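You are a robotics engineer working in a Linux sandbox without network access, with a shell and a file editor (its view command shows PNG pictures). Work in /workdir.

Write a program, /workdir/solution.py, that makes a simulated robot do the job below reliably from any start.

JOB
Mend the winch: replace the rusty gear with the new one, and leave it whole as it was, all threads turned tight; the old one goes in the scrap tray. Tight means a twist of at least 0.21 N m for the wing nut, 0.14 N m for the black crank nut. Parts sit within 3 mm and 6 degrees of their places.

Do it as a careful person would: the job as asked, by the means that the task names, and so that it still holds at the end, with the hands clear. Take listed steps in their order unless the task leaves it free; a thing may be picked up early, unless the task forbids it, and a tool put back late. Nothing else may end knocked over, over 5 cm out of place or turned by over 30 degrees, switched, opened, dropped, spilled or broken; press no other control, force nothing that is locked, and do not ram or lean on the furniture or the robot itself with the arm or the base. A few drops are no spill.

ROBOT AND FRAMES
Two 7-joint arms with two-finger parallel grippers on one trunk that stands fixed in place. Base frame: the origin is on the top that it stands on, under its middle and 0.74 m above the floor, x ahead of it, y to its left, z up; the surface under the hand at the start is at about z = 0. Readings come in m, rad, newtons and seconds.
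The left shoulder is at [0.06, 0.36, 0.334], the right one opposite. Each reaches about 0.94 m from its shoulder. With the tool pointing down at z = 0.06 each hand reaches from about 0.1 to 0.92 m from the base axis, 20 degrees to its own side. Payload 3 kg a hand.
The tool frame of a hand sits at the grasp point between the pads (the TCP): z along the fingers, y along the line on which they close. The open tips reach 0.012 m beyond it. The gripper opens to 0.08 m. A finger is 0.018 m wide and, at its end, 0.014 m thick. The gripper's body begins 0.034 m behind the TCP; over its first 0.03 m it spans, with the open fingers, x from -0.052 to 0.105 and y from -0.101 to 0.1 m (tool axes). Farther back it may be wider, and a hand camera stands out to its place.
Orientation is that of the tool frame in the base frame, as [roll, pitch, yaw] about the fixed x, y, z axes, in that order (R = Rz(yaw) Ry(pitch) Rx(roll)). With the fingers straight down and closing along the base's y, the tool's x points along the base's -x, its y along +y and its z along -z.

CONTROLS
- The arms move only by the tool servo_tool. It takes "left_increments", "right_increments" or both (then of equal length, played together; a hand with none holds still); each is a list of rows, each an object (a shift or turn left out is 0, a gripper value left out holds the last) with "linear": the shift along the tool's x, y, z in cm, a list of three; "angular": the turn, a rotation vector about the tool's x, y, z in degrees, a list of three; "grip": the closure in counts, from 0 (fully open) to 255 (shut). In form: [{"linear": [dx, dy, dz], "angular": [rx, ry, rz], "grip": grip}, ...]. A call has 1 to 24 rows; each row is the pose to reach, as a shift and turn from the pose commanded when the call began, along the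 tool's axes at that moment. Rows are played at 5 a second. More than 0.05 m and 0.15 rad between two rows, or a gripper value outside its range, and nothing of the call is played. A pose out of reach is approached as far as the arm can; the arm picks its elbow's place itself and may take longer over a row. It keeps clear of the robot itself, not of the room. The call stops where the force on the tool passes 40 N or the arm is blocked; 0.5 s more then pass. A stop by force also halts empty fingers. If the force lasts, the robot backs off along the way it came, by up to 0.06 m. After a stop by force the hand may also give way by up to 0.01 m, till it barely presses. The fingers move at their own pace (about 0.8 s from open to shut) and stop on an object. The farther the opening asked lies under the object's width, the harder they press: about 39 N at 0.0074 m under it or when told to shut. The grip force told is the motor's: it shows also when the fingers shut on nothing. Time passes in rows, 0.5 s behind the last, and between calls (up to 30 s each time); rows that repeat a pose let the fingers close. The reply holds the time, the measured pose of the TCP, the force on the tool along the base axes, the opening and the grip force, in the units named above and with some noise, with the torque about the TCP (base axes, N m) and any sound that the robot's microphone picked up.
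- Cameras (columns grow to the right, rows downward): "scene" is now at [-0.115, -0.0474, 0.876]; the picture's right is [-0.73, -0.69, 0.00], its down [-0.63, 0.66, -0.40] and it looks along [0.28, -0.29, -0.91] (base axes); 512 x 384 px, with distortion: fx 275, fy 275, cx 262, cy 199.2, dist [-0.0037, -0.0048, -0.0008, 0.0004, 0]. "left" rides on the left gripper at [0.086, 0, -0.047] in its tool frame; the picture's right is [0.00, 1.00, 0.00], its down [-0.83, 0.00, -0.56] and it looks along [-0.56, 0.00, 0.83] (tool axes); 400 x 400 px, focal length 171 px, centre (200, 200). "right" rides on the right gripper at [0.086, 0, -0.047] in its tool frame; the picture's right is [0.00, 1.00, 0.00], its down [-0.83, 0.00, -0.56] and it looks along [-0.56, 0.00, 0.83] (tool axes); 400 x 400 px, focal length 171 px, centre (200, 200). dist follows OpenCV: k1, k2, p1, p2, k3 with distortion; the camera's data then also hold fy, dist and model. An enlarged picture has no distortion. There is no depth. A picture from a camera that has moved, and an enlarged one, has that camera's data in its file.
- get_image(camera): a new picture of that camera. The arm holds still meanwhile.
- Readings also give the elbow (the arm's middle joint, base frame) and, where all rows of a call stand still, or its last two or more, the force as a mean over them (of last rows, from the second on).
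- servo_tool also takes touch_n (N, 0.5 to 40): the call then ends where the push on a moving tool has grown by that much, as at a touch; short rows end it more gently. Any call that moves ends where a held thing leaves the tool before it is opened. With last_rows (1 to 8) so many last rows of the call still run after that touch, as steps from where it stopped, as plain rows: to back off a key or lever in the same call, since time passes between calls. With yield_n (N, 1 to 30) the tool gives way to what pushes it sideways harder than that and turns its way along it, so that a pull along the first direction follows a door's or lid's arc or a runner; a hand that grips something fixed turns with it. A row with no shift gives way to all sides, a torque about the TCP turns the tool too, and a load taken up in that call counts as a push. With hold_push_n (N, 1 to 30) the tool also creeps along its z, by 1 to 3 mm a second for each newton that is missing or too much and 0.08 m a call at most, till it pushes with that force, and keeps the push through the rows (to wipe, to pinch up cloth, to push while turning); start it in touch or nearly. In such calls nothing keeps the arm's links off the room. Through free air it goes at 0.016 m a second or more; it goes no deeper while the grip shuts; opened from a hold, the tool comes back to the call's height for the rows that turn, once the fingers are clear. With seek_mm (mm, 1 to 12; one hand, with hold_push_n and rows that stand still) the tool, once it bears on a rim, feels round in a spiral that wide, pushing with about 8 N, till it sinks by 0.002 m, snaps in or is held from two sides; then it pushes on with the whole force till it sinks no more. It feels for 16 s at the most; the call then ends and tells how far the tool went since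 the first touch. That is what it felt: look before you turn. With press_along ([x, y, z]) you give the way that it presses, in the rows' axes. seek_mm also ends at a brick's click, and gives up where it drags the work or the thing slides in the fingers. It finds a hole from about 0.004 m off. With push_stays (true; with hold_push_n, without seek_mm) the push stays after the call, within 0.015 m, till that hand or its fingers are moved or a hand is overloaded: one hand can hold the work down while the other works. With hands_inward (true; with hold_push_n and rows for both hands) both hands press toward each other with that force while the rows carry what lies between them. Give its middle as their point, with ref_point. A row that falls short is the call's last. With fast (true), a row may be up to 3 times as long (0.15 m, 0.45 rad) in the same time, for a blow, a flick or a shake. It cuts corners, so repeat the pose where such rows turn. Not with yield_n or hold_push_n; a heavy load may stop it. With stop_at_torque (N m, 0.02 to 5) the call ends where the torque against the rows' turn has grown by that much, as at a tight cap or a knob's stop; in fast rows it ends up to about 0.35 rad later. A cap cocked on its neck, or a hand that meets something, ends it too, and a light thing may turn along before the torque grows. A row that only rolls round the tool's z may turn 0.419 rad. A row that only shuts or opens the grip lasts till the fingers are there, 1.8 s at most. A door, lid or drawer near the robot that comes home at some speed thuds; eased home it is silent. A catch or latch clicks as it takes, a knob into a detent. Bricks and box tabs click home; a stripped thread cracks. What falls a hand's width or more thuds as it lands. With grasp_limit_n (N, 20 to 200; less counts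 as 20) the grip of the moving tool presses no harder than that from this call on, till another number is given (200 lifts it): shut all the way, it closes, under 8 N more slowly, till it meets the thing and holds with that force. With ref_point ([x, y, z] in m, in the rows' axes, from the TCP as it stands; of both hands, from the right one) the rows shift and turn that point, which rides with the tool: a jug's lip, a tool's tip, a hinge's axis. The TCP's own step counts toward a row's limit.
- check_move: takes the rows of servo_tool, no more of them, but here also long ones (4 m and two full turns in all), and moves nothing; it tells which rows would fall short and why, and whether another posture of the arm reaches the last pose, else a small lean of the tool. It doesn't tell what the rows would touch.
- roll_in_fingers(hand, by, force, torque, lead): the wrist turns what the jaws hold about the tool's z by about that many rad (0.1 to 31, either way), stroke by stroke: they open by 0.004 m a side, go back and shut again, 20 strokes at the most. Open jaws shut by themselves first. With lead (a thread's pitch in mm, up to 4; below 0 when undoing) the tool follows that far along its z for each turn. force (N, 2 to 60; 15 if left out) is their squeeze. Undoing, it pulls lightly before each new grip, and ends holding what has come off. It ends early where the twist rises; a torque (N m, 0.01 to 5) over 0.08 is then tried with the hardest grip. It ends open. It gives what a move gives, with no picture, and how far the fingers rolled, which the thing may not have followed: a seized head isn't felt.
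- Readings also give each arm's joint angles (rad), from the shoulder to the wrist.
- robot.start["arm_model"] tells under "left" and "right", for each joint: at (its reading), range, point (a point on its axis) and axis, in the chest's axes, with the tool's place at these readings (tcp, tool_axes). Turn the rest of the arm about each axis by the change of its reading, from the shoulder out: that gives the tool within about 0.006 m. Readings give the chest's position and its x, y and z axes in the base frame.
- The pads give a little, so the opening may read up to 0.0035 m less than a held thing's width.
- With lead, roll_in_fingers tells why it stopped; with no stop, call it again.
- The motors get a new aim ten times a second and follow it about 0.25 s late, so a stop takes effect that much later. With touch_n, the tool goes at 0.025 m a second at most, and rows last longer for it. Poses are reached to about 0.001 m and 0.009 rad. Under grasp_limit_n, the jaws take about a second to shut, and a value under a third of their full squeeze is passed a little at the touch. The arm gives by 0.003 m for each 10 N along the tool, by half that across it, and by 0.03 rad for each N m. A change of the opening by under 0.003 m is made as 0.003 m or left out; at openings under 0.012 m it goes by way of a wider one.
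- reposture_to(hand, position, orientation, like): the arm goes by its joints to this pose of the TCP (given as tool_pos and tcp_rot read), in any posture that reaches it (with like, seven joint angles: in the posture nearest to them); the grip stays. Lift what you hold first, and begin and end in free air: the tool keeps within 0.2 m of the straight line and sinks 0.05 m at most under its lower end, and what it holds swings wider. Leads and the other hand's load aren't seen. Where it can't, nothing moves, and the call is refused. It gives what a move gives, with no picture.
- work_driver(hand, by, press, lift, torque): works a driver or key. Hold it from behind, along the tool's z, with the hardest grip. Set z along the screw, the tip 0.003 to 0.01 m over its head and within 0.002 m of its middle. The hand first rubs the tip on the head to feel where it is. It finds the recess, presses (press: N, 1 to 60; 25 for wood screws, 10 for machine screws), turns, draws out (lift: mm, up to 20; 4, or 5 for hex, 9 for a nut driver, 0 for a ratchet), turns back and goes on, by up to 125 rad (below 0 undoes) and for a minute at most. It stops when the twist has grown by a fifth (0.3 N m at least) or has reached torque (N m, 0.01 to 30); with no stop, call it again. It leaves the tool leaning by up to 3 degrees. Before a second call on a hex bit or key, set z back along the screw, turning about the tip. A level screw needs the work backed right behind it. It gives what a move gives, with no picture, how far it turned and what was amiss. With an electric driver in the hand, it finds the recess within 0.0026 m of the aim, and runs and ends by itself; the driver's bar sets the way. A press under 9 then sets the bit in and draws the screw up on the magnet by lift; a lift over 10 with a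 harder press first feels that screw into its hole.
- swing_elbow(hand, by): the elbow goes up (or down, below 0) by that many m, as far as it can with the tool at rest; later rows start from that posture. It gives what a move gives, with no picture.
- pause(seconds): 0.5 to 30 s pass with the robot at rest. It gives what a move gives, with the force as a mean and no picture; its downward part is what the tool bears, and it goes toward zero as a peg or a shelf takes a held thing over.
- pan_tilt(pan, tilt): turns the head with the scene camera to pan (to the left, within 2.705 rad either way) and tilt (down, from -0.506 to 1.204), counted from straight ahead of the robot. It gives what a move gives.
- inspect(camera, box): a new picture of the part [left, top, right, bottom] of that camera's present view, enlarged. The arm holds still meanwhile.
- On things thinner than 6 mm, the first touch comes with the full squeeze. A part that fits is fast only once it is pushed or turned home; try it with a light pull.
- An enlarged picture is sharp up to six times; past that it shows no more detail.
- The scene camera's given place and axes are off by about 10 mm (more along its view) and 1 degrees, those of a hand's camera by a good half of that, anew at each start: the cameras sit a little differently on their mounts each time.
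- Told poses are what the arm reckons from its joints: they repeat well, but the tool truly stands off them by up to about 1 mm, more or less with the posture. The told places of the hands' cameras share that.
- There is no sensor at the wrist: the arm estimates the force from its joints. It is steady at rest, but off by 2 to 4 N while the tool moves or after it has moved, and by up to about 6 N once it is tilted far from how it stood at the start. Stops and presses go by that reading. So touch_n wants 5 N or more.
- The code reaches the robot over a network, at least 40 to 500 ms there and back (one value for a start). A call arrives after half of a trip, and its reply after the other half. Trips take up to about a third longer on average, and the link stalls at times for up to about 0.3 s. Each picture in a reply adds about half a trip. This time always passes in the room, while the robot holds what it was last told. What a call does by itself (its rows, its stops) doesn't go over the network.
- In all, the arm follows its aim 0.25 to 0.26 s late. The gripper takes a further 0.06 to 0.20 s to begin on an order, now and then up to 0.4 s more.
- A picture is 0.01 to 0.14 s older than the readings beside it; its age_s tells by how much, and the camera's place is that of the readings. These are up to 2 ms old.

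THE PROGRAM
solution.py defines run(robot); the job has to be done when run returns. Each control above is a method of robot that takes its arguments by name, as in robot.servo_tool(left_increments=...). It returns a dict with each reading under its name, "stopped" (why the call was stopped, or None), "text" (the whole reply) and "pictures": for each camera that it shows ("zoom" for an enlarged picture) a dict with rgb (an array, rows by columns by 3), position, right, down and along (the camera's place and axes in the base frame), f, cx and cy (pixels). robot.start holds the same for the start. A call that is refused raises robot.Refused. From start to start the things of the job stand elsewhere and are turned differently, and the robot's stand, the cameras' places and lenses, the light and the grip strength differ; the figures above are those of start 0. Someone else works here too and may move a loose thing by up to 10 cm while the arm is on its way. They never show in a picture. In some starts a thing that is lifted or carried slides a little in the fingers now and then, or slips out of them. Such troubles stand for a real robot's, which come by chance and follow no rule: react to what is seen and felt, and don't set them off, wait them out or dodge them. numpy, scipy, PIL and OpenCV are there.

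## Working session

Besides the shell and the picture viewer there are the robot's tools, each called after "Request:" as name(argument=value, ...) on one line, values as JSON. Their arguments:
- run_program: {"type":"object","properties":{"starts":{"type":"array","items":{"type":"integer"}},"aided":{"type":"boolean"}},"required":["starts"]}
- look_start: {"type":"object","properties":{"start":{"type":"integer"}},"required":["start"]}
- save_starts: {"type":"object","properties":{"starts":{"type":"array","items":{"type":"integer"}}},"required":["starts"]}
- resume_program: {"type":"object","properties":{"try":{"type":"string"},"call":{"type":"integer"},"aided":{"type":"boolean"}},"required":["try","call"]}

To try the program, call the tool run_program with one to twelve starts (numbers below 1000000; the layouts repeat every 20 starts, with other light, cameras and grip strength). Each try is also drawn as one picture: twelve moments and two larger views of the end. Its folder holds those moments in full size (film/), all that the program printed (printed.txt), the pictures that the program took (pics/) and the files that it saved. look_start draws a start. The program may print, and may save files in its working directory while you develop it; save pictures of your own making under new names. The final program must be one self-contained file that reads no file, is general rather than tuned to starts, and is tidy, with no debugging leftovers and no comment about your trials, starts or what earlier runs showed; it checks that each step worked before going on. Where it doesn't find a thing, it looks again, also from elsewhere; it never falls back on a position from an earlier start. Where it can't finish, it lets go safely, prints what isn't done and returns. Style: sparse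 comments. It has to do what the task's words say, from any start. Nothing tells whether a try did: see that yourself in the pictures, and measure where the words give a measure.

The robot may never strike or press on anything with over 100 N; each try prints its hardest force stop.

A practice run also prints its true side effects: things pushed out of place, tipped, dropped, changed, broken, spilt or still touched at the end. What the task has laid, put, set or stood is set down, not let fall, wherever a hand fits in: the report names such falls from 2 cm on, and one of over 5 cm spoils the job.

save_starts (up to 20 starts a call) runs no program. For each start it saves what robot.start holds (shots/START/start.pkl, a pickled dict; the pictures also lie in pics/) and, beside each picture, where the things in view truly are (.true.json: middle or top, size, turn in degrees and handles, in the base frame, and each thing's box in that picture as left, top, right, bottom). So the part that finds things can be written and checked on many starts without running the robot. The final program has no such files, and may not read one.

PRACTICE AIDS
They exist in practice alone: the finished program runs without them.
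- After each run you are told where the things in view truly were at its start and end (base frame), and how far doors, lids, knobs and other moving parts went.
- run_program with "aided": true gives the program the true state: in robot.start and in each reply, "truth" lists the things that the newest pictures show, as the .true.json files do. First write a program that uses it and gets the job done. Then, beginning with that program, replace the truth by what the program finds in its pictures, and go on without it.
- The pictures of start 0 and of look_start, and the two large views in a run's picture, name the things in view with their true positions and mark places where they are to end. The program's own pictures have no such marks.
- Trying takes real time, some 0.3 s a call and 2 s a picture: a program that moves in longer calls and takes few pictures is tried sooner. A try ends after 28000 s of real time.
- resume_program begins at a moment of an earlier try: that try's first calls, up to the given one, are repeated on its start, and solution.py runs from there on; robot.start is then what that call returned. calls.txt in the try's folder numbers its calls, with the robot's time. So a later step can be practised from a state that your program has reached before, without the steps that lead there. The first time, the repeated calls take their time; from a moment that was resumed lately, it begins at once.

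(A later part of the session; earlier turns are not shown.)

```bash
cd /workdir && cat src/10_geometry.py src/20_shapes.py src/40_arm.py
```

```text
import contextlib
import itertools
import math

import cv2
import numpy as np
from scipy.optimize import least_squares
from scipy.spatial.transform import Rotation

PI = math.pi
X, Y, Z = np.eye(3)


def wrap(a, period=2 * PI):
    return (a + period / 2) % period - period / 2


def norm(v):
    return float(np.linalg.norm(v))


def unit(v):
    return v / (np.linalg.norm(v, axis=-1, keepdims=True) + 1e-12)


def turn(vector):
    return Rotation.from_rotvec(vector).as_matrix()


def turn_vector(R):
    return Rotation.from_matrix(R).as_rotvec()


def pose(p=(0, 0, 0), R=None):
    T = np.eye(4)
    T[:3, 3] = p
    if R is not None:
        T[:3, :3] = R
    return T


def level(p, yaw=0.0):
    return pose(p, turn(yaw * Z))


def inverse(T):
    return pose(-T[:3, :3].T @ T[:3, 3], T[:3, :3].T)


def apply(T, points):
    return np.asarray(points, float) @ T[:3, :3].T + T[:3, 3]


def moved(T, shift):
    return pose(T[:3, 3] + shift, T[:3, :3])


def heading(T):
    return math.atan2(T[1, 0] - T[0, 1], T[0, 0] + T[1, 1])


def lean(T):
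    return math.acos(np.clip(T[2, 2], -1, 1))


def circle(count):
    a = (np.arange(count) + 0.5) * 2 * PI / count
    return np.c_[np.cos(a), np.sin(a), np.zeros(count)]


class Shape:
    """Edge samples, round walls and convex solids of a rigid thing, in metres."""

    def __init__(self, spacing=0.002, roughness=0.00025):
        self.spacing, self.roughness = spacing, roughness
        self.edges = np.zeros((0, 4, 3))  # point, tangent, normals of the two faces
        self.blunt = np.zeros(0, bool)  # such edges show only in the outline
        self.walls, self.solids = [], []

    def edge(self, points, tangent, first, second):
        block = np.stack(np.broadcast_arrays(points, tangent, first, second), 1)
        self.edges = np.concatenate([self.edges, block])
        self.blunt = np.r_[self.blunt, np.zeros(len(block), bool)]
        return self

    def rounded(self):
        self.blunt[:] = True
        return self

    def line(self, a, b, first, second):
        count = max(1, int(norm(b - a) / self.spacing + 0.3))
        steps = (np.arange(count)[:, None] + 0.5) / count
        return self.edge(a + steps * (b - a), unit(b - a), first, second)

    def ring(self, x, y, radius, z, face=Z, outer=False):
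        out = circle(max(12, int(2 * PI * radius / self.spacing)))
        return self.edge([x, y, z] + radius * out, np.cross(Z, out), face, out if outer else face)

    def outline(self, corners, z, face=Z):
        corners = np.c_[corners, np.full(len(corners), z)]
        for a, b in zip(corners, np.roll(corners, -1, 0)):
            self.line(a, b, face, face)
        return self

    def prism(self, corners, low, high, edges='top foot sides'):
        corners = np.c_[corners, np.zeros(len(corners))]
        nexts = np.roll(corners, -1, 0)
        outs = unit(np.cross(nexts - corners, Z))
        for a, b, out, before in zip(corners, nexts, outs, np.roll(outs, 1, 0)):
            if 'top' in edges:
                self.line(a + high * Z, b + high * Z, Z, out)
            if 'foot' in edges:
                self.line(a + low * Z, b + low * Z, -Z, out)
            if 'sides' in edges:
                self.line(a + low * Z, a + high * Z, before, out)
        planes = np.r_[np.c_[outs, -(outs * corners).sum(1)], [[0, 0, 1, -high], [0, 0, -1, low]]]
        self.solids.append((planes, np.r_[corners + low * Z, corners + high * Z]))
        return self

    def box(self, x0, x1, y0, y1, low, high, edges='top foot sides'):
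        return self.prism(np.array([[x0, y0], [x1, y0], [x1, y1], [x0, y1]]), low, high, edges)

    def cylinder(self, x, y, radius, low, high, edges='top foot sides'):
        if 'top' in edges:
            self.ring(x, y, radius, high, Z, True)
        if 'foot' in edges:
            self.ring(x, y, radius, low, -Z, True)
        if 'sides' in edges:
            self.walls.append((np.array([x, y, low]), np.array([x, y, high]), radius))
        return self.prism([x, y] + radius * circle(16)[:, :2], low, high, '')

    def add(self, other, T=np.eye(4)):
        edges = other.edges @ T[:3, :3].T
        edges[:, 0] += T[:3, 3]
        self.edges, self.blunt = np.concatenate([self.edges, edges]), np.r_[self.blunt, other.blunt]
        self.walls += [(apply(T, a), apply(T, b), radius) for a, b, radius in other.walls]
        self.solids += [(planes @ inverse(T), apply(T, hull)) for planes, hull in other.solids]
        return self

    def corners(self):
        return np.concatenate([hull for _, hull in self.solids])

    def hides(self, points, eye):
        hidden = np.zeros(len(points), bool)
        for planes, _ in self.solids:
            start = points @ planes[:, :3].T + planes[:, 3] + 0.0003
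            slope = planes[:, :3] @ eye + planes[:, 3] + 0.0003 - start
            cross = -start / np.where(abs(slope) < 1e-12, 1e-12, slope)
            enter = np.where(slope < 0, cross, 0).max(1).clip(0)
            leave = np.where(slope >= 0, cross, 1).min(1).clip(None, 1)
            hidden |= enter < leave
        return hidden

    def seen_from(self, eye):
        """Points and tangents of the edges and outlines that are visible from eye."""
        sight = unit(eye - self.edges[:, 0])
        facing = np.einsum('ni,nki->nk', sight, self.edges[:, 2:]) > 0.03
        found = [self.edges[facing.any(1) & ~(self.blunt & facing.all(1)), :2]]
        for a, b, radius in self.walls:
            axis = unit(b - a)
            across = eye - a - axis * (axis @ (eye - a))
            if norm(across) > 2 * radius:
                c = radius / norm(across)
                count = max(1, int(norm(b - a) / self.spacing + 0.3))
                middle = a + (np.arange(count)[:, None] + 0.5) / count * (b - a) + radius * c * unit(across)
                side = radius * math.sqrt(1 - c * c) * np.cross(axis, unit(across))
                found += [np.stack(np.broadcast_arrays(middle + s * side, axis), 1) for s in (-1, 1)]
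        found = np.concatenate(found)
        found = found[~self.hides(found[:, 0], eye)]
        return found[:, 0], found[:, 1]


# The winch's axes: x from the drum to the spindle, y toward the crank's handle, z up.
STUD, SPINDLE, DRUM, PIN_TOP = 0.076, 0.029, -0.025, 0.109
UPRIGHT = pose(R=np.array([X, Z, -Y]).T)
SIDEWAYS = pose(R=np.array([Y, Z, X]).T)


def hexagon(flat):
    return circle(6)[:, :2] * flat / math.cos(PI / 6)


def frame_shape():
    s = Shape(0.003).box(-0.0952, 0.0952, -0.0501, 0.0501, 0.0068, 0.0092).rounded().box(-0.094, 0.094, -0.049, 0.049, 0, 0.007, '')
    s.spacing = 0.002
    for x in (-STUD, STUD):
        s.cylinder(x, 0, 0.007, 0.009, 0.054, 'top sides').cylinder(x, 0, 0.0029, 0.054, 0.066, 'sides')
    s.cylinder(DRUM, 0, 0.041, 0.012, 0.024, '').cylinder(DRUM, 0, 0.034, 0.024, 0.0521, 'top')
    s.cylinder(SPINDLE, 0, 0.009, 0.009, 0.012, 'top').cylinder(SPINDLE, 0, 0.0044, 0.012, 0.1, 'sides')
    return s.cylinder(SPINDLE, 0, 0.004, 0.1, 0.109, 'sides')


def plate_shape():
    s = Shape().box(-0.092, 0.092, -0.023, 0.023, 0, 0.004)
    s.box(-0.0498, 0.0498, 0.0234, 0.0258, 0, 0.0116).box(-0.0498, 0.0498, -0.0258, -0.0234, 0, 0.0116)
    for x, radius in ((-STUD, 0.0033), (STUD, 0.0033), (DRUM, 0.0049), (SPINDLE, 0.0117)):
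        s.ring(x, 0, radius, 0.004).ring(x, 0, radius, 0, -Z)
    return s


def gear_shape():
    s = Shape(0.0015).cylinder(0, 0, 0.0135, 0, 0.012, '').cylinder(0, 0, 0.011, 0.012, 0.0715)
    s.prism(hexagon(0.0085), 0.0715, 0.087, 'top sides')
    return s.ring(0, 0, 0.005, 0.087).ring(0, 0, 0.005, 0, -Z)


def knob_shape():
    s = Shape(0.0015, 0.0005).cylinder(0, 0, 0.0148, 0, 0.0148, 'foot sides')
    return s.ring(0, 0, 0.0133, 0.016).ring(0, 0, 0.004, 0, -Z)


def crank_shape():
    s = Shape(0.0015).box(-0.0089, 0.0089, 0.012, 0.085, 0.003, 0.004, 'top foot').rounded()
    s.cylinder(0, 0, 0.0155, 0, 0.016).outline(hexagon(0.0087), 0.016).outline(hexagon(0.0087), 0, -Z)
    return s.cylinder(0, 0.075, 0.0102, 0.01, 0.046, 'sides')


def wing_shape():
    s = Shape(0.001).cylinder(0, 0, 0.0075, 0, 0.01).ring(0, 0, 0.0033, 0.01).ring(0, 0, 0.0033, 0, -Z)
    profile = np.array([[7.5, 3.3], [16, 9.3], [16.5, 17], [14.8, 18.7], [10.3, 18.8], [6.2, 10]]) / 1000
    blade = Shape(0.001).prism(profile, -0.0016, 0.0016, 'top foot')
    return s.add(blade, UPRIGHT).add(blade, level(0 * Z, PI) @ UPRIGHT)


def tray_shape():
    arcs = circle(12)[:, :2]
    outer, inner = (np.sign(arcs) * [0.0635, 0.0482] + radius * arcs for radius in (0.0119, 0.0099))
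    s = Shape(0.004, 0.001).prism(outer, 0.003, 0.0345, 'top foot').rounded().outline(inner, 0.0345)
    s.solids.clear()
    for x, y in ((-0.075, -0.06), (0.073, 0.058)):
        s.box(x, x + 0.002, -0.054, 0.054, 0, 0.0345, '').box(-0.069, 0.069, y, y + 0.002, 0, 0.0345, '')
    return s.prism(outer, 0, 0.004, '')


def finger_shape(width):
    """The clear edges of both fingers in the tool's axes; lengths in mm from the pad's face."""
    lines = (((9, 1, 10.1), (9, 13, 10.1)), ((9, 9.5, -4), (9, 9.5, 9)), ((9, 14.35, -4), (9, 14.35, 9)),
             ((-9, 1, -4.75), (-9, 7, -4.75)), ((-9, 0.25, -4.5), (-9, 0.25, 1)), ((-8, 8, -5.5), (8, 8, -5.5)),
             ((9, 15.9, -5.5), (9, 23.6, -17.5)), ((-9, 8, -5.5), (-9, 15.7, -17.5)))
    blocks = (((0.3, -4.7), (14.3, -4.7), (14.3, 10), (0.3, 10)), ((20, -34), (26.5, -34), (26.5, -22), (15.8, -5.5), (8.1, -5.5)))
    s = Shape(0.001)
    for side in (-1, 1):
        for ends in lines:
            a, b = (np.array(ends) / 1000 + width / 2 * Y - 0.0008 * Z) * [1, side, 1]
            s.line(a, b, X, X)
        for corners in blocks:
            corners = (np.array(corners) / 1000 + [width / 2, -0.0005]) * [side, 1]
            s.add(Shape().prism(corners[::side], -0.009, 0.009, ''), SIDEWAYS)
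    return s.box(-0.052, 0.052, -0.1, 0.1, -0.036, -0.034, '')


FLIP = pose(R=np.diag([-1.0, 1.0, -1.0]))
HIGH = 0.33  # the fingers pass over everything on the bench
WRIST = 2.0  # how far the wrist is turned from its middle, rad
TILTS = 0, 0.33, -0.33, 0.6, -0.55
# Points on the hand's underside in the tool's axes: its bar, the pieces before and behind that, the camera and the wrist.
BODY = np.array([[x, y, z] for xs, half, z in ((np.linspace(-0.022, 0.022, 5), 0.1, -0.031), ((-0.033, 0.033), 0.1, -0.075),
                                               ((-0.053, -0.038), 0.04, -0.042), ((0.05,), 0.025, -0.065), ((0.07, 0.088, 0.106), 0.025, -0.048))
                 for x in xs for y in np.linspace(-half, half, round(half / 0.00625) + 1)]
                + [*0.065 * circle(12) - 0.13 * Z, *0.075 * circle(12) - 0.2 * Z, *0.075 * circle(12) - 0.28 * Z])


class Setback(Exception):
    """A step went wrong in a way that a new look and try may mend."""


class Stuck(Exception):
    """The job can't go on."""


def hand(p, yaw):
    return level(p, yaw) @ FLIP


def hand_yaw(T):
    return np.arctan2(-T[..., 1, 0] - T[..., 0, 1], T[..., 1, 1] - T[..., 0, 0])


def fingertips(width):
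    return np.array([[x, side * (width / 2 + y), z] for x in (-0.009, 0.009) for side in (-1, 1)
                     for y, z in ((0, 0.012), (0.014, 0.012), (0.025, -0.018))])


class Arm:
    def __init__(self, robot, side):
        self.robot, self.side = robot, side
        self.sign = 1 if side == 'right' else -1
        self.shoulder = np.array(robot.start['arm_model'][side]['point'][0]) * [1, 1, 0]
        self.read(robot.start)
        self.goal = self.at
        picture = robot.start['pictures'][side]
        self.mount = Mount(inverse(self.at) @ camera_pose(picture))
        self.lens = picture['f'], picture['cx']
        self.home = self.station(0.34, -0.15)
        self.held, self.held_width = None, 0.0  # the part in the fingers
        self.bumps = 0

    def read(self, reply):
        def get(name):
            return np.array(reply['%s_%s' % (self.side, name)], float)

        self.at = pose(get('tool_pos'), Rotation.from_euler('xyz', get('tcp_rot')).as_matrix())
        self.force, self.twist = get('ft_force'), get('wrist_torque')[2]
        self.width, self.joints = float(get('width')), get('joint angles')
        return reply

    def radius(self, p):
        return np.linalg.norm((p - self.shoulder)[..., :2], axis=-1)

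    def bearing(self, p):
        return np.arctan2(p[..., 1] - self.shoulder[1], p[..., 0] - self.shoulder[0])

    def inward(self, T):
        return self.sign * self.bearing(T[:3, 3])

    def around(self, radius, bearing, z):
        return self.shoulder + [radius * math.cos(bearing), radius * math.sin(bearing), z]

    def middle(self, p):
        """The yaw at which the wrist is in the middle of its range."""
        return self.bearing(p) + self.sign * PI / 4

    def wrist(self, T):
        return wrap(hand_yaw(T) - self.middle(T[..., :3, 3]))

    def over(self, p, wrist=0.0):
        return hand(p, self.middle(p) + wrist)

    def station(self, radius, inward):
        return self.over(self.around(radius, self.sign * inward, HIGH))

    def crowding(self, p):
        """How far (m) places lie outside the zone in which this hand works with ease."""
        other = np.linalg.norm((p - self.shoulder * [1, -1, 0])[..., :2], axis=-1)
        gaps = 0.31 - self.radius(p), self.radius(p) - 0.74, 0.265 - other, 0.2 - np.linalg.norm(p[..., :2], axis=-1)
        return np.maximum(gaps, 0).sum(0)

    def strain(self, T):
        """How hard poses are for the arm. A leaning hand bends the wrist, and rolls it if it leans aside."""
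        p, way = T[..., :3, 3], T[..., :3, 2]
        out = unit((p - self.shoulder) * [1, 1, 0])
        bend = 1.85 * (self.radius(p) - 0.33) + 3 * (p[..., 2] - 0.03) - 1.6 * (way * out).sum(-1)
        aside = np.cross(out, way)[..., 2]
        wrist = abs(self.wrist(T) + 0.7 * np.arctan2(aside, np.maximum(bend, 0.2)))
        return self.crowding(p - 0.2 * way) + 0.2 * np.maximum(wrist - WRIST, 0) + 0.15 * np.maximum(0.6 * abs(aside) - bend - 0.2, 0)

    def rows(self, poses, widths=None):
        rows, last = [], np.zeros(3)
        for k, T in enumerate(poses):
            step = inverse(self.goal) @ T
            vector = turn_vector(step[:3, :3])
            if norm(last) > 2 and vector @ last < 0:
                vector = vector - 2 * PI * unit(vector)
            last = vector
            rows.append({'linear': (step[:3, 3] * 100).tolist(), 'angular': np.degrees(vector).tolist()})
            if widths and widths.get(k) is not None:
                rows[-1]['grip'] = int(round(np.clip(255 * (1 - widths[k] / 0.08), 0, 255)))
        return {self.side + '_increments': rows}

    def reaches(self, poses):
        return 'fall short' not in self.robot.check_move(**self.rows(poses))['text']

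    def play(self, poses, widths=None, **options):
        """One call of up to 24 poses; widths maps a row to the opening asked there. Tells why it stopped."""
        start = self.goal
        stopped = self.read(self.robot.servo_tool(**self.rows(poses, widths), **options))['stopped']
        self.goal = self.at if stopped else poses[-1]
        if stopped and "row's line" in stopped:
            way = unit(poses[-1][:3, 3] - start[:3, 3])
            self.goal = moved(poses[-1], way * (way @ (self.at[:3, 3] - poses[-1][:3, 3])))
        if self.held and self.width < 0.4 * self.held_width:
            part, self.held = self.held, None
            part.pose, part.lost = self.at @ part.in_hand, True
            raise Setback('the %s slipped out of the fingers' % part.name)
        return stopped

    def line(self, start, end, count=40):
        """Poses on a straight way that keeps off the shoulder and never winds the wrist past its stops."""
        a, b = start[:3, 3], end[:3, 3]
        wrists = [self.wrist(T) for T in (start, end)]
        leans = [turn_vector(hand(0 * Z, hand_yaw(T))[:3, :3].T @ T[:3, :3]) for T in (start, end)]
        length, poses = norm((b - a)[:2]), []
        for t in np.linspace(0, 1, count + 1):
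            p = a + t * (b - a)
            nearest = min(self.radius(a) + t * length / 2, self.radius(b) + (1 - t) * length / 2, 0.32)
            p = self.around(max(self.radius(p), nearest), self.bearing(p), p[2])
            poses.append(self.over(p, wrists[0] + t * (wrists[1] - wrists[0])) @ pose(R=turn(leans[0] + t * (leans[1] - leans[0]))))
        return np.array(poses)

    def follow(self, poses, step=0.03, swing=0.13, width=None, **options):
        """Plays a way, cut into rows of that length; tells why it stopped."""
        poses = [self.goal] + list(poses)
        moves = [(b[:3, 3] - a[:3, 3], turn_vector(b[:3, :3] @ a[:3, :3].T)) for a, b in zip(poses, poses[1:])]
        cost = np.cumsum([0] + [max(norm(shift) / step, norm(vector) / swing, 1e-6) for shift, vector in moves])
        count, rows = math.ceil(cost[-1]), []
        for place in np.interp(np.arange(1, count + 1) / count * cost[-1], cost, range(len(cost))):
            k = min(int(place), len(moves) - 1)
            shift, vector = ((place - k) * part for part in moves[k])
            rows.append(pose(poses[k][:3, 3] + shift, turn(vector) @ poses[k][:3, :3]))
        for k in range(0, count, 24):
            stopped = self.play(rows[k:k + 24], {0: width}, **options)
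            if stopped:
                return stopped
        return None

    def miss(self, target):
        off = inverse(target) @ self.at
        return max(norm(off[:3, 3]), 0.08 * norm(turn_vector(off[:3, :3])))

    def resting(self):
        return self.miss(self.home) < 0.02

    def run_through(self, poses, within=0.003, **options):
        """A way through free air that has to arrive; else the hand goes back."""
        start = self.goal
        if self.follow(poses, **options):
            self.bumps += 1
            raise (Setback if self.bumps < 5 else Stuck)('the %s arm met something on its way' % self.side)
        for _ in range(2):
            if within < self.miss(poses[-1]) < 0.03:
                self.goal = self.at
                self.follow(poses[-1:])
        if self.miss(poses[-1]) > max(within, 0.003):
            self.goal = self.at
            self.follow([start, *poses[:np.argmin([self.miss(T) for T in poses])]][::-1])
            self.goal = self.at
            raise Setback('the %s arm fell short' % self.side)

    def move(self, target, within=0.003, **options):
        self.run_through(self.line(self.goal, target), within, **options)

    def rise(self, z, **options):
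        if self.goal[2, 3] < z - 0.001:
            self.run_through([moved(self.goal, (z - self.goal[2, 3]) * Z)], 0.01, **options)

    def retreat(self, z):
        """Goes up as far toward that height as the arm can, and sets the hand upright there."""
        p = np.r_[self.goal[:2, 3], z]
        self.follow([pose(p, self.goal[:3, :3])])
        self.goal = self.at
        self.move(self.over(p, self.wrist(self.at)), 0.01)

    def lower(self, target, force=6):
        """Goes slowly down until the push grows by force; tells how far over the target it ended."""
        self.goal = moved(self.goal, (self.at - self.goal)[2, 3] * Z)
        if not self.follow([moved(target, max((self.goal - target)[2, 3] - 0.003, 0) * Z), target], 0.0035, touch_n=force):
            self.goal = moved(target, (self.at - target)[:3, 3] * [1, 1, 0])  # a slow descent shows the aim's drift
        return (self.at - target)[2, 3]

    def pull(self, height, force):
        """Goes slowly up; tells whether nothing held the hand back."""
        target = moved(self.goal, height * Z)
        return not self.follow([target], 0.005, touch_n=force) and self.force[2] > -force

    def jaws(self, width):
        self.play([self.goal], {0: width})

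    def grips(self, width):
        """Tells whether the shut fingers have something of up to that width between them."""
        self.held_width = self.width
        return 0.001 < self.width < width + 0.0035

    def let_go(self, gap):
        part, self.held = self.held, None
        if part:
            part.pose = self.at @ part.in_hand
        self.jaws(self.width + gap)

    def rest(self):
        self.read(self.robot.pause(seconds=0.5))

    def straighten(self):
        """Brings an elbow that has drifted sideways back up."""
        if abs(self.joints[2]) > 0.45 and not self.twisted():
            self.read(self.robot.swing_elbow(hand=self.side, by=0.2))

    def twisted(self):
        """Tells whether the shoulder has wound half round, which swings the elbow wide on the way outward."""
        return abs(self.joints[2]) > 1.7

    def untwist(self):
        T = self.station(0.49, 0.95)
        like = [self.inward(T), -0.2, 0, 2.2, 0, 1.13, -PI / 4]
        self.read(self.robot.reposture_to(hand=self.side, position=T[:3, 3].tolist(), like=like,
                                          orientation=Rotation.from_matrix(T[:3, :3]).as_euler('xyz').tolist()))
        self.goal = self.at

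    def look(self, points=None, margin=0.01):
        """A picture from the hand, enlarged round the points."""
        self.rest()
        if points is None:
            return View(self.robot.get_image(camera=self.side)['pictures'][self.side], self.mount, self.width, self.at[:3, 3])
        f, half = self.lens
        c = apply(inverse(self.at @ self.mount.true()), points)
        depth = np.maximum(c[:, 2:], 0.03)
        uv, pad = f * c[:, :2] / depth + half, f * margin / depth
        low, high = (uv - pad).min(0).clip(0, 2 * half), (uv + pad).max(0).clip(0, 2 * half)
        size = int(np.clip((high - low).max(), half / 3, 2 * half))
        corner = ((low + high - size) / 2).clip(0, 2 * half - size).astype(int)
        reply = self.robot.inspect(camera=self.side, box=corner.tolist() + (corner + size).tolist())
        return View(reply['pictures']['zoom'], self.mount, self.width, self.at[:3, 3])
```

```bash
cd /workdir && cat src/50_things.py src/60_eyes.py
```

```text
# How freely a pose may be fitted: three shifts (m) and three turns (rad).
ON_BENCH = 0.005, 0.005, 0.0003, 0.003, 0.003, 0.2
FALLEN = 0.005, 0.005, 0.001, 0.15, 0.15, 0.2
PROPPED = 0.005, 0.005, 0.005, 0.3, 0.3, 0.3
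ON_PIN = 0.0005, 0.0005, 0.002, 0.035, 0.035, 0.3
IN_HAND = 0.001, 0.0005, 0.001, 0.005, 0.02, 0.01
SLID = 0.002, 0.0005, 0.004, 0.01, 0.1, 0.02
THREAD = 12 * PI  # the length of the winch's threads
GAP = 0.014  # by how much the fingers open wider than what they take


class Thing:
    """Something that the job needs; period is the turn after which it looks the same."""

    def __init__(self, name, shape, colour, period):
        self.name, self.shape, self.colour, self.period = name, shape, colour, period
        self.pose, self.lost, self.falls = None, False, ()

    def corners(self):
        return apply(self.pose, self.shape.corners())

    def outline(self):
        return np.concatenate([self.shape.corners(), self.shape.edges[::5, 0]])

    def extent(self):
        return norm(np.ptp(self.shape.corners(), axis=0)) / 2

    def turns(self, span, step=0.003):
        """Turns about z to try within that span, each moving the thing's rim by step."""
        step /= np.linalg.norm(self.shape.corners()[:, :2], axis=1).max()
        return grid(min(span, self.period / 2), step, ([1],))[:, 0]

    def resting(self, R):
        """The pose in which the thing lies on the origin with that orientation, and the height of its middle."""
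        corners = self.shape.corners() @ R.T
        low, high = corners.min(0), corners.max(0)
        return pose(-np.r_[(low + high)[:2] / 2, low[2]], R), (high - low)[2] / 2


class Part(Thing):
    """A thing that the fingers take at grip, with the hand at one of the yaws; falls are the turns that lay it over."""

    def __init__(self, name, shape, colour, period, seat, grip, yaws, falls=(), waist=0.0, lever=0.01, sag=0.0, deeper=0.0):
        super().__init__(name, shape, colour, period)
        self.seat, self.grip, self.yaws = pose(seat), np.array(grip), np.radians(yaws)
        self.falls, self.waist = falls, waist  # fallen over, it is held at its waist
        self.lever = lever  # how far from its axis it has to fit
        self.sag = pose(R=turn(-sag * X))  # how it hangs on its seat
        self.deeper = deeper  # how much lower a leaning hand has to take it
        self.in_hand = None

    def fallen(self):
        return self.pose is not None and lean(self.pose) > 0.4

    def toppling(self):
        """The level axis about which the part has fallen over."""
        across = self.pose[:3, 0 if abs(self.pose[2, 2]) > 0.9 or self.period != 2 * PI else 1] * [1, 1, 0]
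        return unit(across * (1 if np.cross(Z, self.pose[:3, 2]) @ across >= 0 else -1))

    def holds(self, anyhow=False):
        """Poses of the tool on the part that serve to fit it or stand it up; with anyhow, only to move it on the bench."""
        frame, grip, ways = np.eye(4), self.grip - anyhow * self.deeper * Z, itertools.product(self.yaws, [0])
        if self.fallen():
            p, axis = apply(self.pose, self.waist * Z), self.toppling()
            p[2] = max(p[2], self.corners()[:, 2].min() + 0.013)
            frame, grip, ways = inverse(self.pose) @ level(p, math.atan2(-axis[0], axis[1])), 0 * Z, ((0, 0.78), (PI, -0.5))
        if anyhow:
            ways = itertools.product(self.yaws if len(self.yaws) > 2 and not self.fallen() else np.arange(4) * PI / 2, TILTS)
        holds = [frame @ hand(grip + (0.009 * math.sin(abs(tilt)) + 0.012 * (math.cos(tilt) - 1)) * Z, yaw) @ pose(R=turn(tilt * Y))
                 for yaw, tilt in ways]
        return [hold @ pose(self.fallen() * np.mean(self.sides(hold)) * Y) for hold in holds
                if apply(inverse(hold), self.shape.corners())[:, 2].min() > -0.03 and 0 < self.span(hold) < 0.06]

    def stances(self, anyhow=False):
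        """How it may be set down: upright, or, if it has fallen over, as nearly so as the hand gets it."""
        if not self.fallen():
            return [np.eye(4)]
        angles = [0] if anyhow else np.minimum(lean(self.pose) - np.array([0, 0.25, 0.5]), [1.6, 1.35, 1.1])
        return [self.resting(turn(-angle * self.toppling()) @ self.pose[:3, :3])[0] for angle in angles]

    def sides(self, hold):
        """Where along their way the pads meet the part."""
        ticks = np.arange(-0.05, 0.05, 0.0004)
        points = apply(hold, grid(0.009, 0.003, (X, Z))[:, None] + 0.002 * Z + ticks[:, None] * Y)
        inside = sum((points @ planes[:, :3].T + planes[:, 3] < 0).all(2).any(0) for planes, _ in self.shape.solids)
        return ticks[inside > 0][[0, -1]] if inside.any() else np.zeros(2)

    def span(self, hold):
        return np.ptp(self.sides(hold))


class Nut(Part):
    """A threaded part. Open fingers drive wings after some play, and rise by hop to turn back over them."""

    def __init__(self, *part, pitch, tight, play=0.0, hop=0.0, **more):
        super().__init__(*part, **more)
        self.pitch, self.tight, self.play, self.hop = pitch, tight, play, hop
        self.width = self.span(hand(self.grip, 0))
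        self.opening = self.width + 0.011
        self.driving = self.opening if play else 0.0
        self.undone = 0.0  # rad from its tight place

    def height(self, turned=0.0):
        return np.clip(self.undone + turned, 0, THREAD) * self.pitch / (2 * PI)


def gear(name, colour):
    return Part(name, gear_shape(), colour, PI / 3, (SPINDLE, 0, 0.012), (0, 0, 0.085), range(30, 360, 60), [1.6 * X], 0.062)


def wing_nut(x):
    falls = [turn_vector(UPRIGHT[:3, :3] @ turn(roll * Z)) for roll in (-0.35, 0, 0.35)] + [2.1 * X, PI * X]
    return Nut('wing nut', wing_shape(), 'steel', PI, (x, 0, 0.058), (0, 0, 0.024), (0, 180), falls, 0.012,
               pitch=0.001, tight=0.21, play=0.5, hop=0.01, deeper=0.0095)


def black_nut():
    return Nut('black nut', knob_shape(), 'black', 0, (SPINDLE, 0, 0.1), (0, 0, 0.0155), range(0, 360, 30), [1.57 * X, PI * X], 0.01,
               pitch=0.00125, tight=0.14)


def crank():
    return Part('crank', crank_shape(), 'steel', 2 * PI, (SPINDLE, 0, 0.0835), (0, 0, 0.0185), (0, 180),
                np.outer([-1.57, -1.0, -0.5, 0.5, 1.0, 1.57], Y), 0.02, sag=0.052)


def cover_plate():
    return Part('cover plate', plate_shape(), 'blue', 2 * PI, (0, 0, 0.054), (-0.03, 0, 0.0155), (0, 180),
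                [0.25 * Y, -0.25 * Y, PI * X, (PI - 0.25) * Y, (0.25 - PI) * Y], lever=STUD)


class Winch(Part):
    """The frame with the parts that are on it. Whole, it is held by the cover plate, leaning away from the crank."""
    AXLE = -0.09 * X  # led by its other end, it turns about this point

    def __init__(self, parts):
        super().__init__('winch', frame_shape(), 'blue', 2 * PI, (0, 0, 0), (0, 0, 0), ())
        self.frame, self.fitted = self.shape, {}
        for part in parts:
            self.take(part, part.seat)

    def take(self, part, seat):
        self.fitted[part], part.pose, part.lost = seat, None, False
        self.rebuild()

    def give_up(self, part):
        part.pose = self.pose @ self.fitted.pop(part)
        self.rebuild()

    def rebuild(self):
        self.shape = Shape().add(self.frame)
        for part, seat in self.fitted.items():
            self.shape.add(part.shape, seat @ part.sag)

    def covers(self, point):
        return (abs(apply(inverse(self.pose), point)[:2]) < [0.095, 0.05]).all()

    def holds(self, anyhow=False):
        return [pose([x, 0, z], turn(tilt * Y)) @ hand(0 * Z, yaw)
                for x, z, tilt, yaw in ((-0.04, 0.068, -0.2, 0), (-0.04, 0.068, -0.35, PI), (0.083, 0.059, 0.5, PI), (0.083, 0.059, 0.6, 0))]

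    def bends(self, places, hold):
        """The turns before and after the straight way to each place. Held at its end, it only runs lengthwise."""
        steps = inverse(self.pose) @ places
        shifts = steps[:, :3, :3] @ self.AXLE + steps[:, :3, 3] - self.AXLE
        first = wrap(np.arctan2(shifts[:, 1], shifts[:, 0]), PI) * (np.linalg.norm(shifts, axis=1) > 0.01) * (hold[0, 3] > 0)
        return first, np.arctan2(steps[:, 1, 0], steps[:, 0, 0]) - first

    def effort(self, places, hold):
        return abs(np.array(self.bends(places, hold))).sum(0) * (0.1 if hold[0, 3] > 0 else 1)

    def sweep(self, place, hold):
        (first,), (second,) = self.bends(place[None], hold)
        a, b = apply(self.pose, self.AXLE), apply(place, self.AXLE)
        ticks = np.linspace(0, 3, 25)
        shares, angles = np.interp(ticks, range(4), [0, 0, 1, 1]), np.interp(ticks, range(4), [0, first, first, first + second])
        return np.array([level(a + share * (b - a), heading(self.pose) + angle) @ pose(-self.AXLE) for share, angle in zip(shares, angles)])


SEEN = 0.47  # the least support of a thing that is where it is thought to be


class Eyes:
    """Keeps track of where the things are."""

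    def __init__(self, robot):
        self.robot, self.bench = robot, Bench()
        self.arms = [Arm(robot, side) for side in ('right', 'left')]
        self.old, self.new = gear('rusty gear', 'rust'), gear('new gear', 'gold')
        self.plate, self.crank, self.knob = cover_plate(), crank(), black_nut()
        self.wings = [wing_nut(-STUD), wing_nut(STUD)]
        self.stack = [self.plate, *self.wings, self.crank, self.knob]
        self.winch = Winch([self.old] + self.stack)
        self.tray = Thing('scrap tray', tray_shape(), 'red', PI)
        self.origin = None  # where the winch belongs

    def where(self, thing):
        return self.winch.pose @ self.winch.fitted[thing] if thing in self.winch.fitted else thing.pose

    def loose(self, *apart):
        held = [arm.held for arm in self.arms]
        return [thing for thing in [self.winch, self.tray, self.old, self.new] + self.stack
                if thing.pose is not None and thing not in [*held, *apart]]

    def heights(self, *apart, margin=0.015):
        return self.bench.heights([(thing.shape, thing.pose) for thing in self.loose(*apart) if not thing.lost], margin)

    def around(self, thing):
        """The shapes that may hide a thing."""
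        held = [(arm.held.shape, arm.at @ arm.held.in_hand) for arm in self.arms if arm.held not in (None, thing)]
        return [(other.shape, other.pose) for other in self.loose(thing) if not other.lost] + held

    def patches(self, view, thing):
        """Where a picture shows the thing's colour, at the height of its middle."""
        z, area = thing.resting(np.eye(3))[1], thing.extent() ** 2
        return [view.on_level(uv, z) for uv in blobs(view, thing.colour, z, 0.1 * area, 3.5 * area)]

    def identify(self, views, thing, point, falls=(), floors=(0,)):
        """The pose that best explains what is seen toward a point, and how well (0 if it isn't the thing)."""
        best, step, others = (0, None), thing.extent() / 25, self.around(thing)
        for fall, floor in itertools.product([0 * Z, *falls], floors):
            T, z = thing.resting(turn(fall))
            middle = views[0].on_level(views[0].project(point), floor + z) - z * Z
            if len(floors) == 1 or (floor > 0) == self.winch.covers(middle):
                poses = [level(middle, yaw) @ T for yaw in np.arange(0, 2 * PI if fall.any() else thing.period + 0.01, 0.1)]
                T, quality = match(views, thing.shape, poses, grid(12 * step, step), step, FALLEN if fall.any() else ON_BENCH, others)
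                share = np.mean([colour_share(view, thing.colour, thing.shape, T) for view in views])
                twin = any(other.name == thing.name and norm((self.where(other) - T)[:2, 3]) < 0.015
                           for other in self.loose(thing) + list(self.winch.fitted))
                if quality > max(best[0], 0.4) and share > 0.2 and not twin:
                    best = quality, T
        return best

    def spot(self, views, thing):
        """Looks for a standing thing at each patch of its colour; tells whether it is there."""
        tried, found = [], [(0, None)]
        for point in (point for view in views for point in self.patches(view, thing)):
            near = sorted((view for view in views if view.inside(view.project(point), 10)), key=lambda view: -view.scale(point))[:3]
            if near and found[-1][0] < 0.58 and all(norm(point - other) > thing.extent() / 3 for other in tried):
                tried.append(point)
                found.append(self.identify(near, thing, point))
        thing.pose = max(found, key=lambda entry: entry[0])[1]
        return thing.pose is not None

    def trace(self, view, thing):
        """Refines the pose of a thing on the bench."""
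        standing = lean(thing.pose) < 0.1 and thing.pose[2, 3] < 0.002
        for span, reach, step in ((0.04 if thing is self.winch else 0.3, 0.008, 0.001), (0.5, 0.024, 0.002)):
            poses = turned(thing.pose, thing.turns(span, 3 * step))
            T, quality = match([view], thing.shape, poses, grid(reach, step), step, ON_BENCH if standing else FALLEN, self.around(thing))
            if quality > SEEN + 5 * (reach - 0.008):
                thing.pose = level(T[:3, 3] * [1, 1, 0], heading(T)) if standing else T
                return
        thing.lost = True
        raise Setback('the %s is not where it was' % thing.name)

    def trace_fitted(self, view, part):
        """Refines the turn and height of a part on the winch; tells whether it is seen there."""
        winch, seat = self.winch, self.winch.fitted[part]
        winch.give_up(part)
        found = []
        for span, heights in ((0.1, [-0.001, 0, 0.001]), (PI, np.arange(-0.002, 0.032, 0.001) + part.seat[2, 3] - seat[2, 3])):
            poses = turned(part.pose @ part.sag, part.turns(span))
            found.append(match([view], part.shape, poses, np.outer(heights, Z), 0.001, ON_PIN, self.around(part)))
            if found[0][1] > 0.6:
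                break
        T, quality = found[-1] if found[-1][1] > found[0][1] + 0.05 else found[0]
        seen = quality > SEEN and quality * colour_share(view, part.colour, part.shape, T) > 0.16
        if seen:
            z = T[2, 3] if abs(T[2, 3] - seat[2, 3]) > 0.003 else seat[2, 3]
            seat = level(np.r_[seat[:2, 3], z], heading(T) - heading(winch.pose))
        winch.take(part, seat)
        return seen

    def trace_held(self, arm):
        """Looks whether the held part has slid in the fingers, and notes how it sits then."""
        part = arm.held
        view = arm.look(apply(arm.at @ part.in_hand, part.shape.corners()), 0.02)
        axes, before = view.tool[:3, :3], view.tool @ part.in_hand
        quality = support([view], part.shape, fit([view], part.shape, before, IN_HAND, axes=axes, reaches=(3, 2, 1.5)))
        poses = [view.tool @ pose(R=turn(tilt * Y)) @ part.in_hand for tilt in np.linspace(-0.6, 0.6, 25)]
        T, better = match([view], part.shape, poses, grid(0.012, 0.001, axes.T[::2] * [[0.5], [1]]), 0.001, SLID, axes=axes)
        slid = better > max(0.55, quality + 0.2)
        if slid:
            part.in_hand = inverse(view.tool) @ T
        return slid

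    def sight(self, arm, thing):
        """A close look at a thing that is about to be touched, or has just been."""
        fitted = thing in self.winch.fitted
        whole = self.winch if fitted else thing
        view = arm.look(whole.corners(), 0.025)
        self.trace(view, whole)
        if fitted and not self.trace_fitted(view, thing):
            self.winch.give_up(thing)
            thing.lost = True
            raise Setback('the %s is not on the winch' % thing.name)

    def on_seat(self, arm, part):
        """Looks whether a lost part has dropped onto its pin."""
        last = part.pose
        if norm((self.winch.pose @ part.seat - last)[:2, 3]) > 0.04:
            return False
        view = arm.look(self.winch.corners(), 0.025)
        self.trace(view, self.winch)
        self.winch.take(part, level(part.seat[:3, 3], heading(last) - heading(self.winch.pose)))
        seen = self.trace_fitted(view, part)
        if not seen:
            self.winch.give_up(part)
            part.pose, part.lost = last, True
        return seen

    def guesses(self, arm, thing, reach):
        """Close pictures of the patches of a lost thing's colour within that reach of its last place, each with the pose that fits it."""
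        last = thing.pose[:3, 3] * [1, 1, 0]
        wide = arm.look(last + reach * circle(8), thing.extent())
        points = sorted((p for p in self.patches(wide, thing) + [last] if norm(p - last) < reach + thing.extent()), key=lambda p: norm(p - last))
        found = []
        for point in points[:6]:
            view = arm.look(point[None], 2 * thing.extent())
            quality, T = self.identify([view], thing, point, thing.falls, (0, 0.009, 0.058) if len(thing.falls) else (0,))
            if quality:
                found.append((view, T))
            if quality > 0.75:
                break
        return found

    def second_look(self, arm, thing, view, guess):
        """How well a guess holds from another side, and the pose that both pictures show."""
        views, others, found = [view, arm.look(apply(guess, thing.shape.corners()), 0.025)], self.around(thing), []
        depths = grid(0.02, 0.001, [unit((guess - view.camera())[:3, 3])])
        for shifts, spread, handicap in ((grid(0.003, 0.001), FALLEN if lean(guess) > 0.05 else ON_BENCH, 0), (depths, PROPPED, 0.07)):
            T = match(views, thing.shape, turned(guess, thing.turns(0.2)), shifts, 0.001, spread, others)[0]
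            each = [support([one], thing.shape, fit([one], thing.shape, T, np.full(6, 0.001), others, reaches=(3, 2)), others) for one in views]
            found.append(((min(each) + np.mean(each)) / 2 - handicap, T))
        return max(found, key=lambda entry: entry[0])

    def found_at(self, thing, T):
        if thing is self.winch:
            self.origin = T @ inverse(thing.pose) @ self.origin
        thing.pose, thing.lost = T, False
        self.bench.bare |= self.bench.footprint(thing.corners(), 0.01)
```

```bash
cd /workdir && cat src/70_hands.py
```

```text
OVER = 0.135  # empty fingers pass over the loose parts, wherever they are


class Hands(Eyes):
    """Moves the hands and carries things."""

    def __init__(self, robot):
        super().__init__(robot)
        self.shunned = []  # places where setting something down went wrong

    def route(self, arm, start, end, field, points):
        """A way that stays low but clears everything; it ends over end if that isn't clear."""
        poses = arm.line(start, end)
        z = poses[:, 2, 3]
        needed = np.maximum(z + self.bench.overlap(field, poses, points) + 0.018 + 0.02 * arm.bumps, min(z[0], z[-1]))
        needed[[0, -1]] = np.maximum(needed[[0, -1]], z[[0, -1]])
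        steps = np.linalg.norm(np.diff(poses[:, :2, 3], axis=0), axis=1) + 0.1 * abs(np.diff(arm.wrist(poses))) + 0.002
        along = np.r_[0, np.cumsum(steps)]
        poses[:, 2, 3] = (needed - abs(along[:, None] - along)).max(1)
        return poses

    def load(self, part, in_hand, width):
        """Points of the hand and of what it holds, in the tool's axes."""
        return np.concatenate([BODY, fingertips(width)] + ([apply(in_hand, part.outline())] if part else []))

    def way(self, arm, target, width=None):
        """Raises the hand as the way to the target needs it, and gives that way."""
        if not arm.held:
            arm.rise(min(OVER, target[2, 3]))
        points = self.load(arm.held, arm.held and arm.held.in_hand, max(width or 0, arm.width))
        poses = self.route(arm, arm.goal, target, self.heights(), points)
        arm.rise(poses[0, 2, 3])
        return poses

    def go(self, arm, target, width=None, within=0.003):
        for _ in range(3):
            if arm.twisted():
                arm.run_through(self.way(arm, moved(arm.station(0.55, 0.95), 0.02 * Z)), 0.01)  # the upper arm stands upright there
                arm.untwist()
            watched = arm.inward(target) < min(0.6, arm.inward(arm.goal) - 0.2)
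            *stretches, last = np.array_split(self.way(arm, target, width), 4 if watched else 1)
            for stretch in stretches:
                arm.run_through(stretch, 0.03)
                arm.straighten()
                if arm.twisted():
                    break
            else:
                return arm.run_through(last, within, width=width)
        raise Setback('the %s arm keeps winding up' % arm.side)

    def make_way(self, *arms):
        """Sends the other arms to their places of rest."""
        for arm in self.arms:
            if arm not in arms and not arm.resting():
                self.go(arm, arm.home, within=0.01)
                arm.straighten()

    def travel(self, arm, target, width=None, within=0.003):
        self.make_way(arm)
        self.go(arm, target, width, within)
        arm.straighten()

    def look_about(self, arm, stations):
        """Wide pictures from high up; a station is a distance and a bearing from the shoulder, and the hand's yaw."""
        views = []
        for radius, inward, yaw in stations:
            self.travel(arm, hand(arm.station(radius, inward)[:3, 3], arm.sign * yaw), within=0.01)
            views.append(arm.look())
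        return views

    def survey(self):
        """Looks along the bench with both hands, maps it, and finds the winch, the new gear and the tray."""
        for arm in self.arms:
            arm.rise(HIGH)
            arm.straighten()
        views = []
        for arm in sorted(self.arms, key=lambda arm: -arm.inward(arm.at)):
            own = self.look_about(arm, [(0.36, 0.8, PI / 2), (0.34, -0.15, -1.0)])
            sight_fingers(own + [View(self.robot.start['pictures'][arm.side], arm.mount, self.robot.start[arm.side + '_width'])])
            self.bench.learn(*own)
            outward = max(angle for angle in (0.15, 0.5, 0.8)
                          if angle < 0.2 or self.bench.is_bare(arm.station(0.35, -angle)[:3, 3] - 0.13 * arm.sign * Y))
            arm.home = arm.station(0.35, -outward)
            views += own + self.look_about(arm, [(0.35, -outward, 1.3)])
            self.bench.learn(views[-1])
        further = list(itertools.product([(0.33, 0.1, 1.5), (0.4, 1.0, 0.5), (0.4, 0.4, -0.5)], self.arms))
        for thing in (self.winch, self.new, self.tray):
            while not self.spot(views, thing):
                if not further:
                    raise Stuck('the %s is nowhere to be seen' % thing.name)
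                station, arm = further.pop()
                views += self.look_about(arm, [station])
            self.bench.bare |= self.bench.footprint(thing.corners(), 0.02)
        self.origin = self.winch.pose

    def find(self, thing):
        """Looks for a thing that has slipped or was moved, from several sides and ever farther round."""
        last, cells = thing.pose[:3, 3], self.bench.cells
        arm = min(self.arms, key=lambda arm: arm.crowding(last) + 0.1 * arm.resting())
        over = cells.reshape(-1, 3)[(self.bench.distance(last) + 10 * arm.crowding(cells)).argmin()]
        guesses, checked = [], [(0, None)]
        for wrist, height, reach in ((0, 0.2, 0.12), (1.7, 0.2, 0.12), (-1.7, 0.2, 0.15), (0.8, 0.3, 0.35), (-0.8, 0.3, 0.35), (1.7, 0.2, 0.35)):
            with contextlib.suppress(Setback):
                self.travel(arm, arm.over(over + height * Z, wrist), within=0.01)
            if thing in [self.old, self.new] + self.stack and self.on_seat(arm, thing):
                return
            checked += [self.second_look(arm, thing, *guess) for guess in guesses]
            quality, T = max(checked, key=lambda entry: entry[0])
            if quality > SEEN + 0.05 + 0.1 * (reach < 0.2):
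                return self.found_at(thing, T)
            guesses = self.guesses(arm, thing, reach)
        raise Stuck('the %s is lost' % thing.name)

    def choose(self, part, places, costs, arms, anyhow=False, seats=False):
        """The easiest arm, hold and place to carry a part to, or None. Seats on the winch are known to have room."""
        holder = [arm for arm in self.arms if arm.held is part]
        source = holder[0].goal @ part.in_hand if holder else self.where(part)
        fields, options = [self.heights(part, margin=margin) for margin in (0.015, 0.005, 0)], []
        for hold in [inverse(part.in_hand)] if holder else part.holds(anyhow):
            opening = part.span(hold) + GAP
            start, ends = source @ hold, places @ hold
            cramped, blocked = (not holder and part not in self.winch.fitted and max(
                0, self.bench.overlap(wide, start[None], BODY)[0], self.bench.overlap(near, start[None], fingertips(opening))[0])
                for wide, near in zip(fields, fields[1:]))
            if blocked > 0.003:
                continue
            crowded = self.bench.overlap(fields[0], ends, self.load(part, inverse(hold), opening)).clip(0) * (not seats)
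            for arm in holder or arms:
                strain = (arm.strain(ends) + (0 if holder else arm.strain(start))) * (4 if part.fallen() and not anyhow else 1)
                total = costs + 3 * (strain + cramped) + 10 * (blocked + crowded) + 0.2 * lean(start @ FLIP) + 2 * opening
                total += 0.02 * (abs(arm.wrist(start)) + abs(arm.wrist(ends))) + 0.05 * arm.resting()
                best = [k for k in total.argsort() if crowded[k] < 0.001][:2]
                options += [(total[k], strain[k], arm, hold, places[k]) for k in best]
        for _, strain, arm, hold, place in sorted(options, key=lambda option: option[0])[:25]:
            onward = self.route(arm, source @ hold, place @ hold, fields[0], self.load(part, inverse(hold), part.span(hold)))
            if self.feasible(arm, strain, [*onward[::5], place @ hold, moved(place @ hold, 0.04 * Z)], source @ hold):
                return arm, hold, place
        return None

    def feasible(self, arm, strain, onward, start):
        """Tells whether the arm gets to start and along the onward way; near the edge of its reach the robot is asked."""
        if 0.005 < strain < 0.2:
            self.make_way(arm)
            return arm.reaches([*self.route(arm, arm.goal, start, self.heights(), self.load(None, None, 0.05))[::5], start, *onward])
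        return strain < 0.2

    def spots(self, part, arms, carriers, anyhow):
        """Places on the bench within easy reach of these arms, and what it costs to use each."""
        cells = self.bench.cells[::4, ::4]

        def distance(T):
            return np.linalg.norm(cells - T[:3, 3] * [1, 1, 0], axis=-1)

        crowding = sum(arm.crowding(cells) for arm in arms)
        apart = [(self.tray.pose, 0.21, 2), (self.winch.pose, 0.17, 2)] + [(other.pose, 0.11, 1) for other in self.loose(part)]
        apart += [(arm.home, 0.25, 8) for arm in self.arms if {*arms, *carriers} - {arm}] + [(T, 0.08, 8) for T in self.shunned]
        cost = sum(weight * (gap - distance(T)).clip(0) for T, gap, weight in apart)
        cost += 0.4 * distance(self.where(part)) + 10 * crowding + 2 * (0.13 - self.bench.elbow_room()[::4, ::4]).clip(0)
        free = (self.heights(part, margin=0.04)[::4, ::4] < 0) & (crowding < 0.01)
        best = cost[free].argsort()[:250]
        options = [(level(p, k * PI / 6) @ stance, value + lean(stance))
                   for stance in part.stances(anyhow) for p, value in zip(cells[free][best], cost[free][best]) for k in range(12)]
        if not options:
            raise Stuck('there is no room on the bench for the %s' % part.name)
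        places, costs = (np.array(column) for column in zip(*options))
        if anyhow and part.holds():  # there it has to be open to a proper hold
            field, points = self.heights(part), self.load(None, None, 0.05)
            costs += np.min([3 * arm.strain(places @ hold) + 10 * self.bench.overlap(field, places @ hold, points).clip(0)
                             for hold in part.holds() for arm in arms], 0)
        return places, costs

    def nearest_hold(self, part, hold, wanted):
        """The same hold on a part that was seen anew, turned by the part's symmetry toward the wanted pose."""
        off = turn_vector((inverse(self.where(part)) @ wanted @ inverse(hold))[:3, :3])[2]
        return level(0 * Z, off - (wrap(off, part.period) if part.period else 0)) @ hold

    def grasp(self, arm, part, hold):
        """Takes a part in the fingers after a look at it; gives the hold that it used."""
        wanted, width = self.where(part) @ hold, part.span(hold)
        self.travel(arm, moved(wanted, max(0.03, OVER - wanted[2, 3]) * Z), width + GAP)
        while True:
            self.sight(arm, part)
            hold = self.nearest_hold(part, hold, wanted)
            target = self.where(part) @ hold
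            gap = max((arm.goal - target)[2, 3], 0.025)
            arm.move(moved(target, gap * Z))
            if gap < 0.06:
                break
            arm.move(moved(target, 0.025 * Z))
        if arm.lower(target, 8) > 0.002:
            raise Setback('the fingers came down on something beside the %s' % part.name)
        arm.jaws(0)
        if not arm.grips(width):
            raise Setback('the fingers missed the %s' % part.name)
        off = inverse(arm.at) @ target
        part.in_hand = pose(off[:3, 3] * [1, 0, 1], turn(turn_vector(off[:3, :3]) * Y)) @ inverse(hold)
        return hold

    def lift(self, arm, part):
        """Draws a grasped part straight up until it is clear; one that sticks is put back."""
        start, seat = arm.goal, self.winch.fitted.get(part)
        if seat is not None:
            self.winch.give_up(part)
        arm.held = part
        depth = self.bench.overlap(self.heights(margin=0.01), arm.goal[None], apply(part.in_hand, part.outline()))[0]
        if not arm.pull(max(depth, 0) + 0.018, 12):
            arm.lower(start)
            self.release(arm)
            if seat is None:
                part.lost = True
            else:
                self.winch.take(part, seat)
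            raise Setback('the %s is stuck' % part.name)

    def set_down(self, arm, place):
        part = arm.held
        self.shunned.append(place)
        self.travel(arm, moved(place, 0.028 * Z) @ inverse(part.in_hand))
        self.trace_held(arm)
        target = place @ inverse(part.in_hand)
        arm.move(moved(target, max((arm.goal @ part.in_hand - place)[2, 3], 0.01) * Z))
        if (arm.goal - target)[2, 3] > 0.03:
            arm.move(moved(target, 0.02 * Z))
        if arm.lower(moved(target, -0.008 * Z)) > 0.016:
            raise Setback('the %s met something before it stood' % part.name)
        self.shunned.pop()
        self.release(arm)
        if lean(place) < 0.6:  # it settles on its foot
            part.pose = level(np.r_[part.pose[:2, 3], place[2, 3] * (lean(place) < 0.1)], heading(part.pose))
        self.sight(arm, part)

    def release(self, arm):
        arm.let_go(GAP)
        arm.rise(arm.goal[2, 3] + 0.03)

    def take_up(self, part, plan):
        """Lifts a part as planned, unless it is in the hand; gives the place, as the hold now needs it."""
        arm, hold, place = plan
        if arm.held is not part:
            place = place @ hold @ inverse(self.grasp(arm, part, hold))
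            self.lift(arm, part)
        return place

    def park(self, part, arms, users):
        """Carries a part with one of the arms to a free place that the users reach."""
        for anyhow in (False, part not in self.winch.fitted):
            plan = self.choose(part, *self.spots(part, users, arms, anyhow), arms, anyhow)
            if plan:
                return self.set_down(plan[0], self.take_up(part, plan))
        raise Stuck('there is no way to put the %s aside' % part.name)
```

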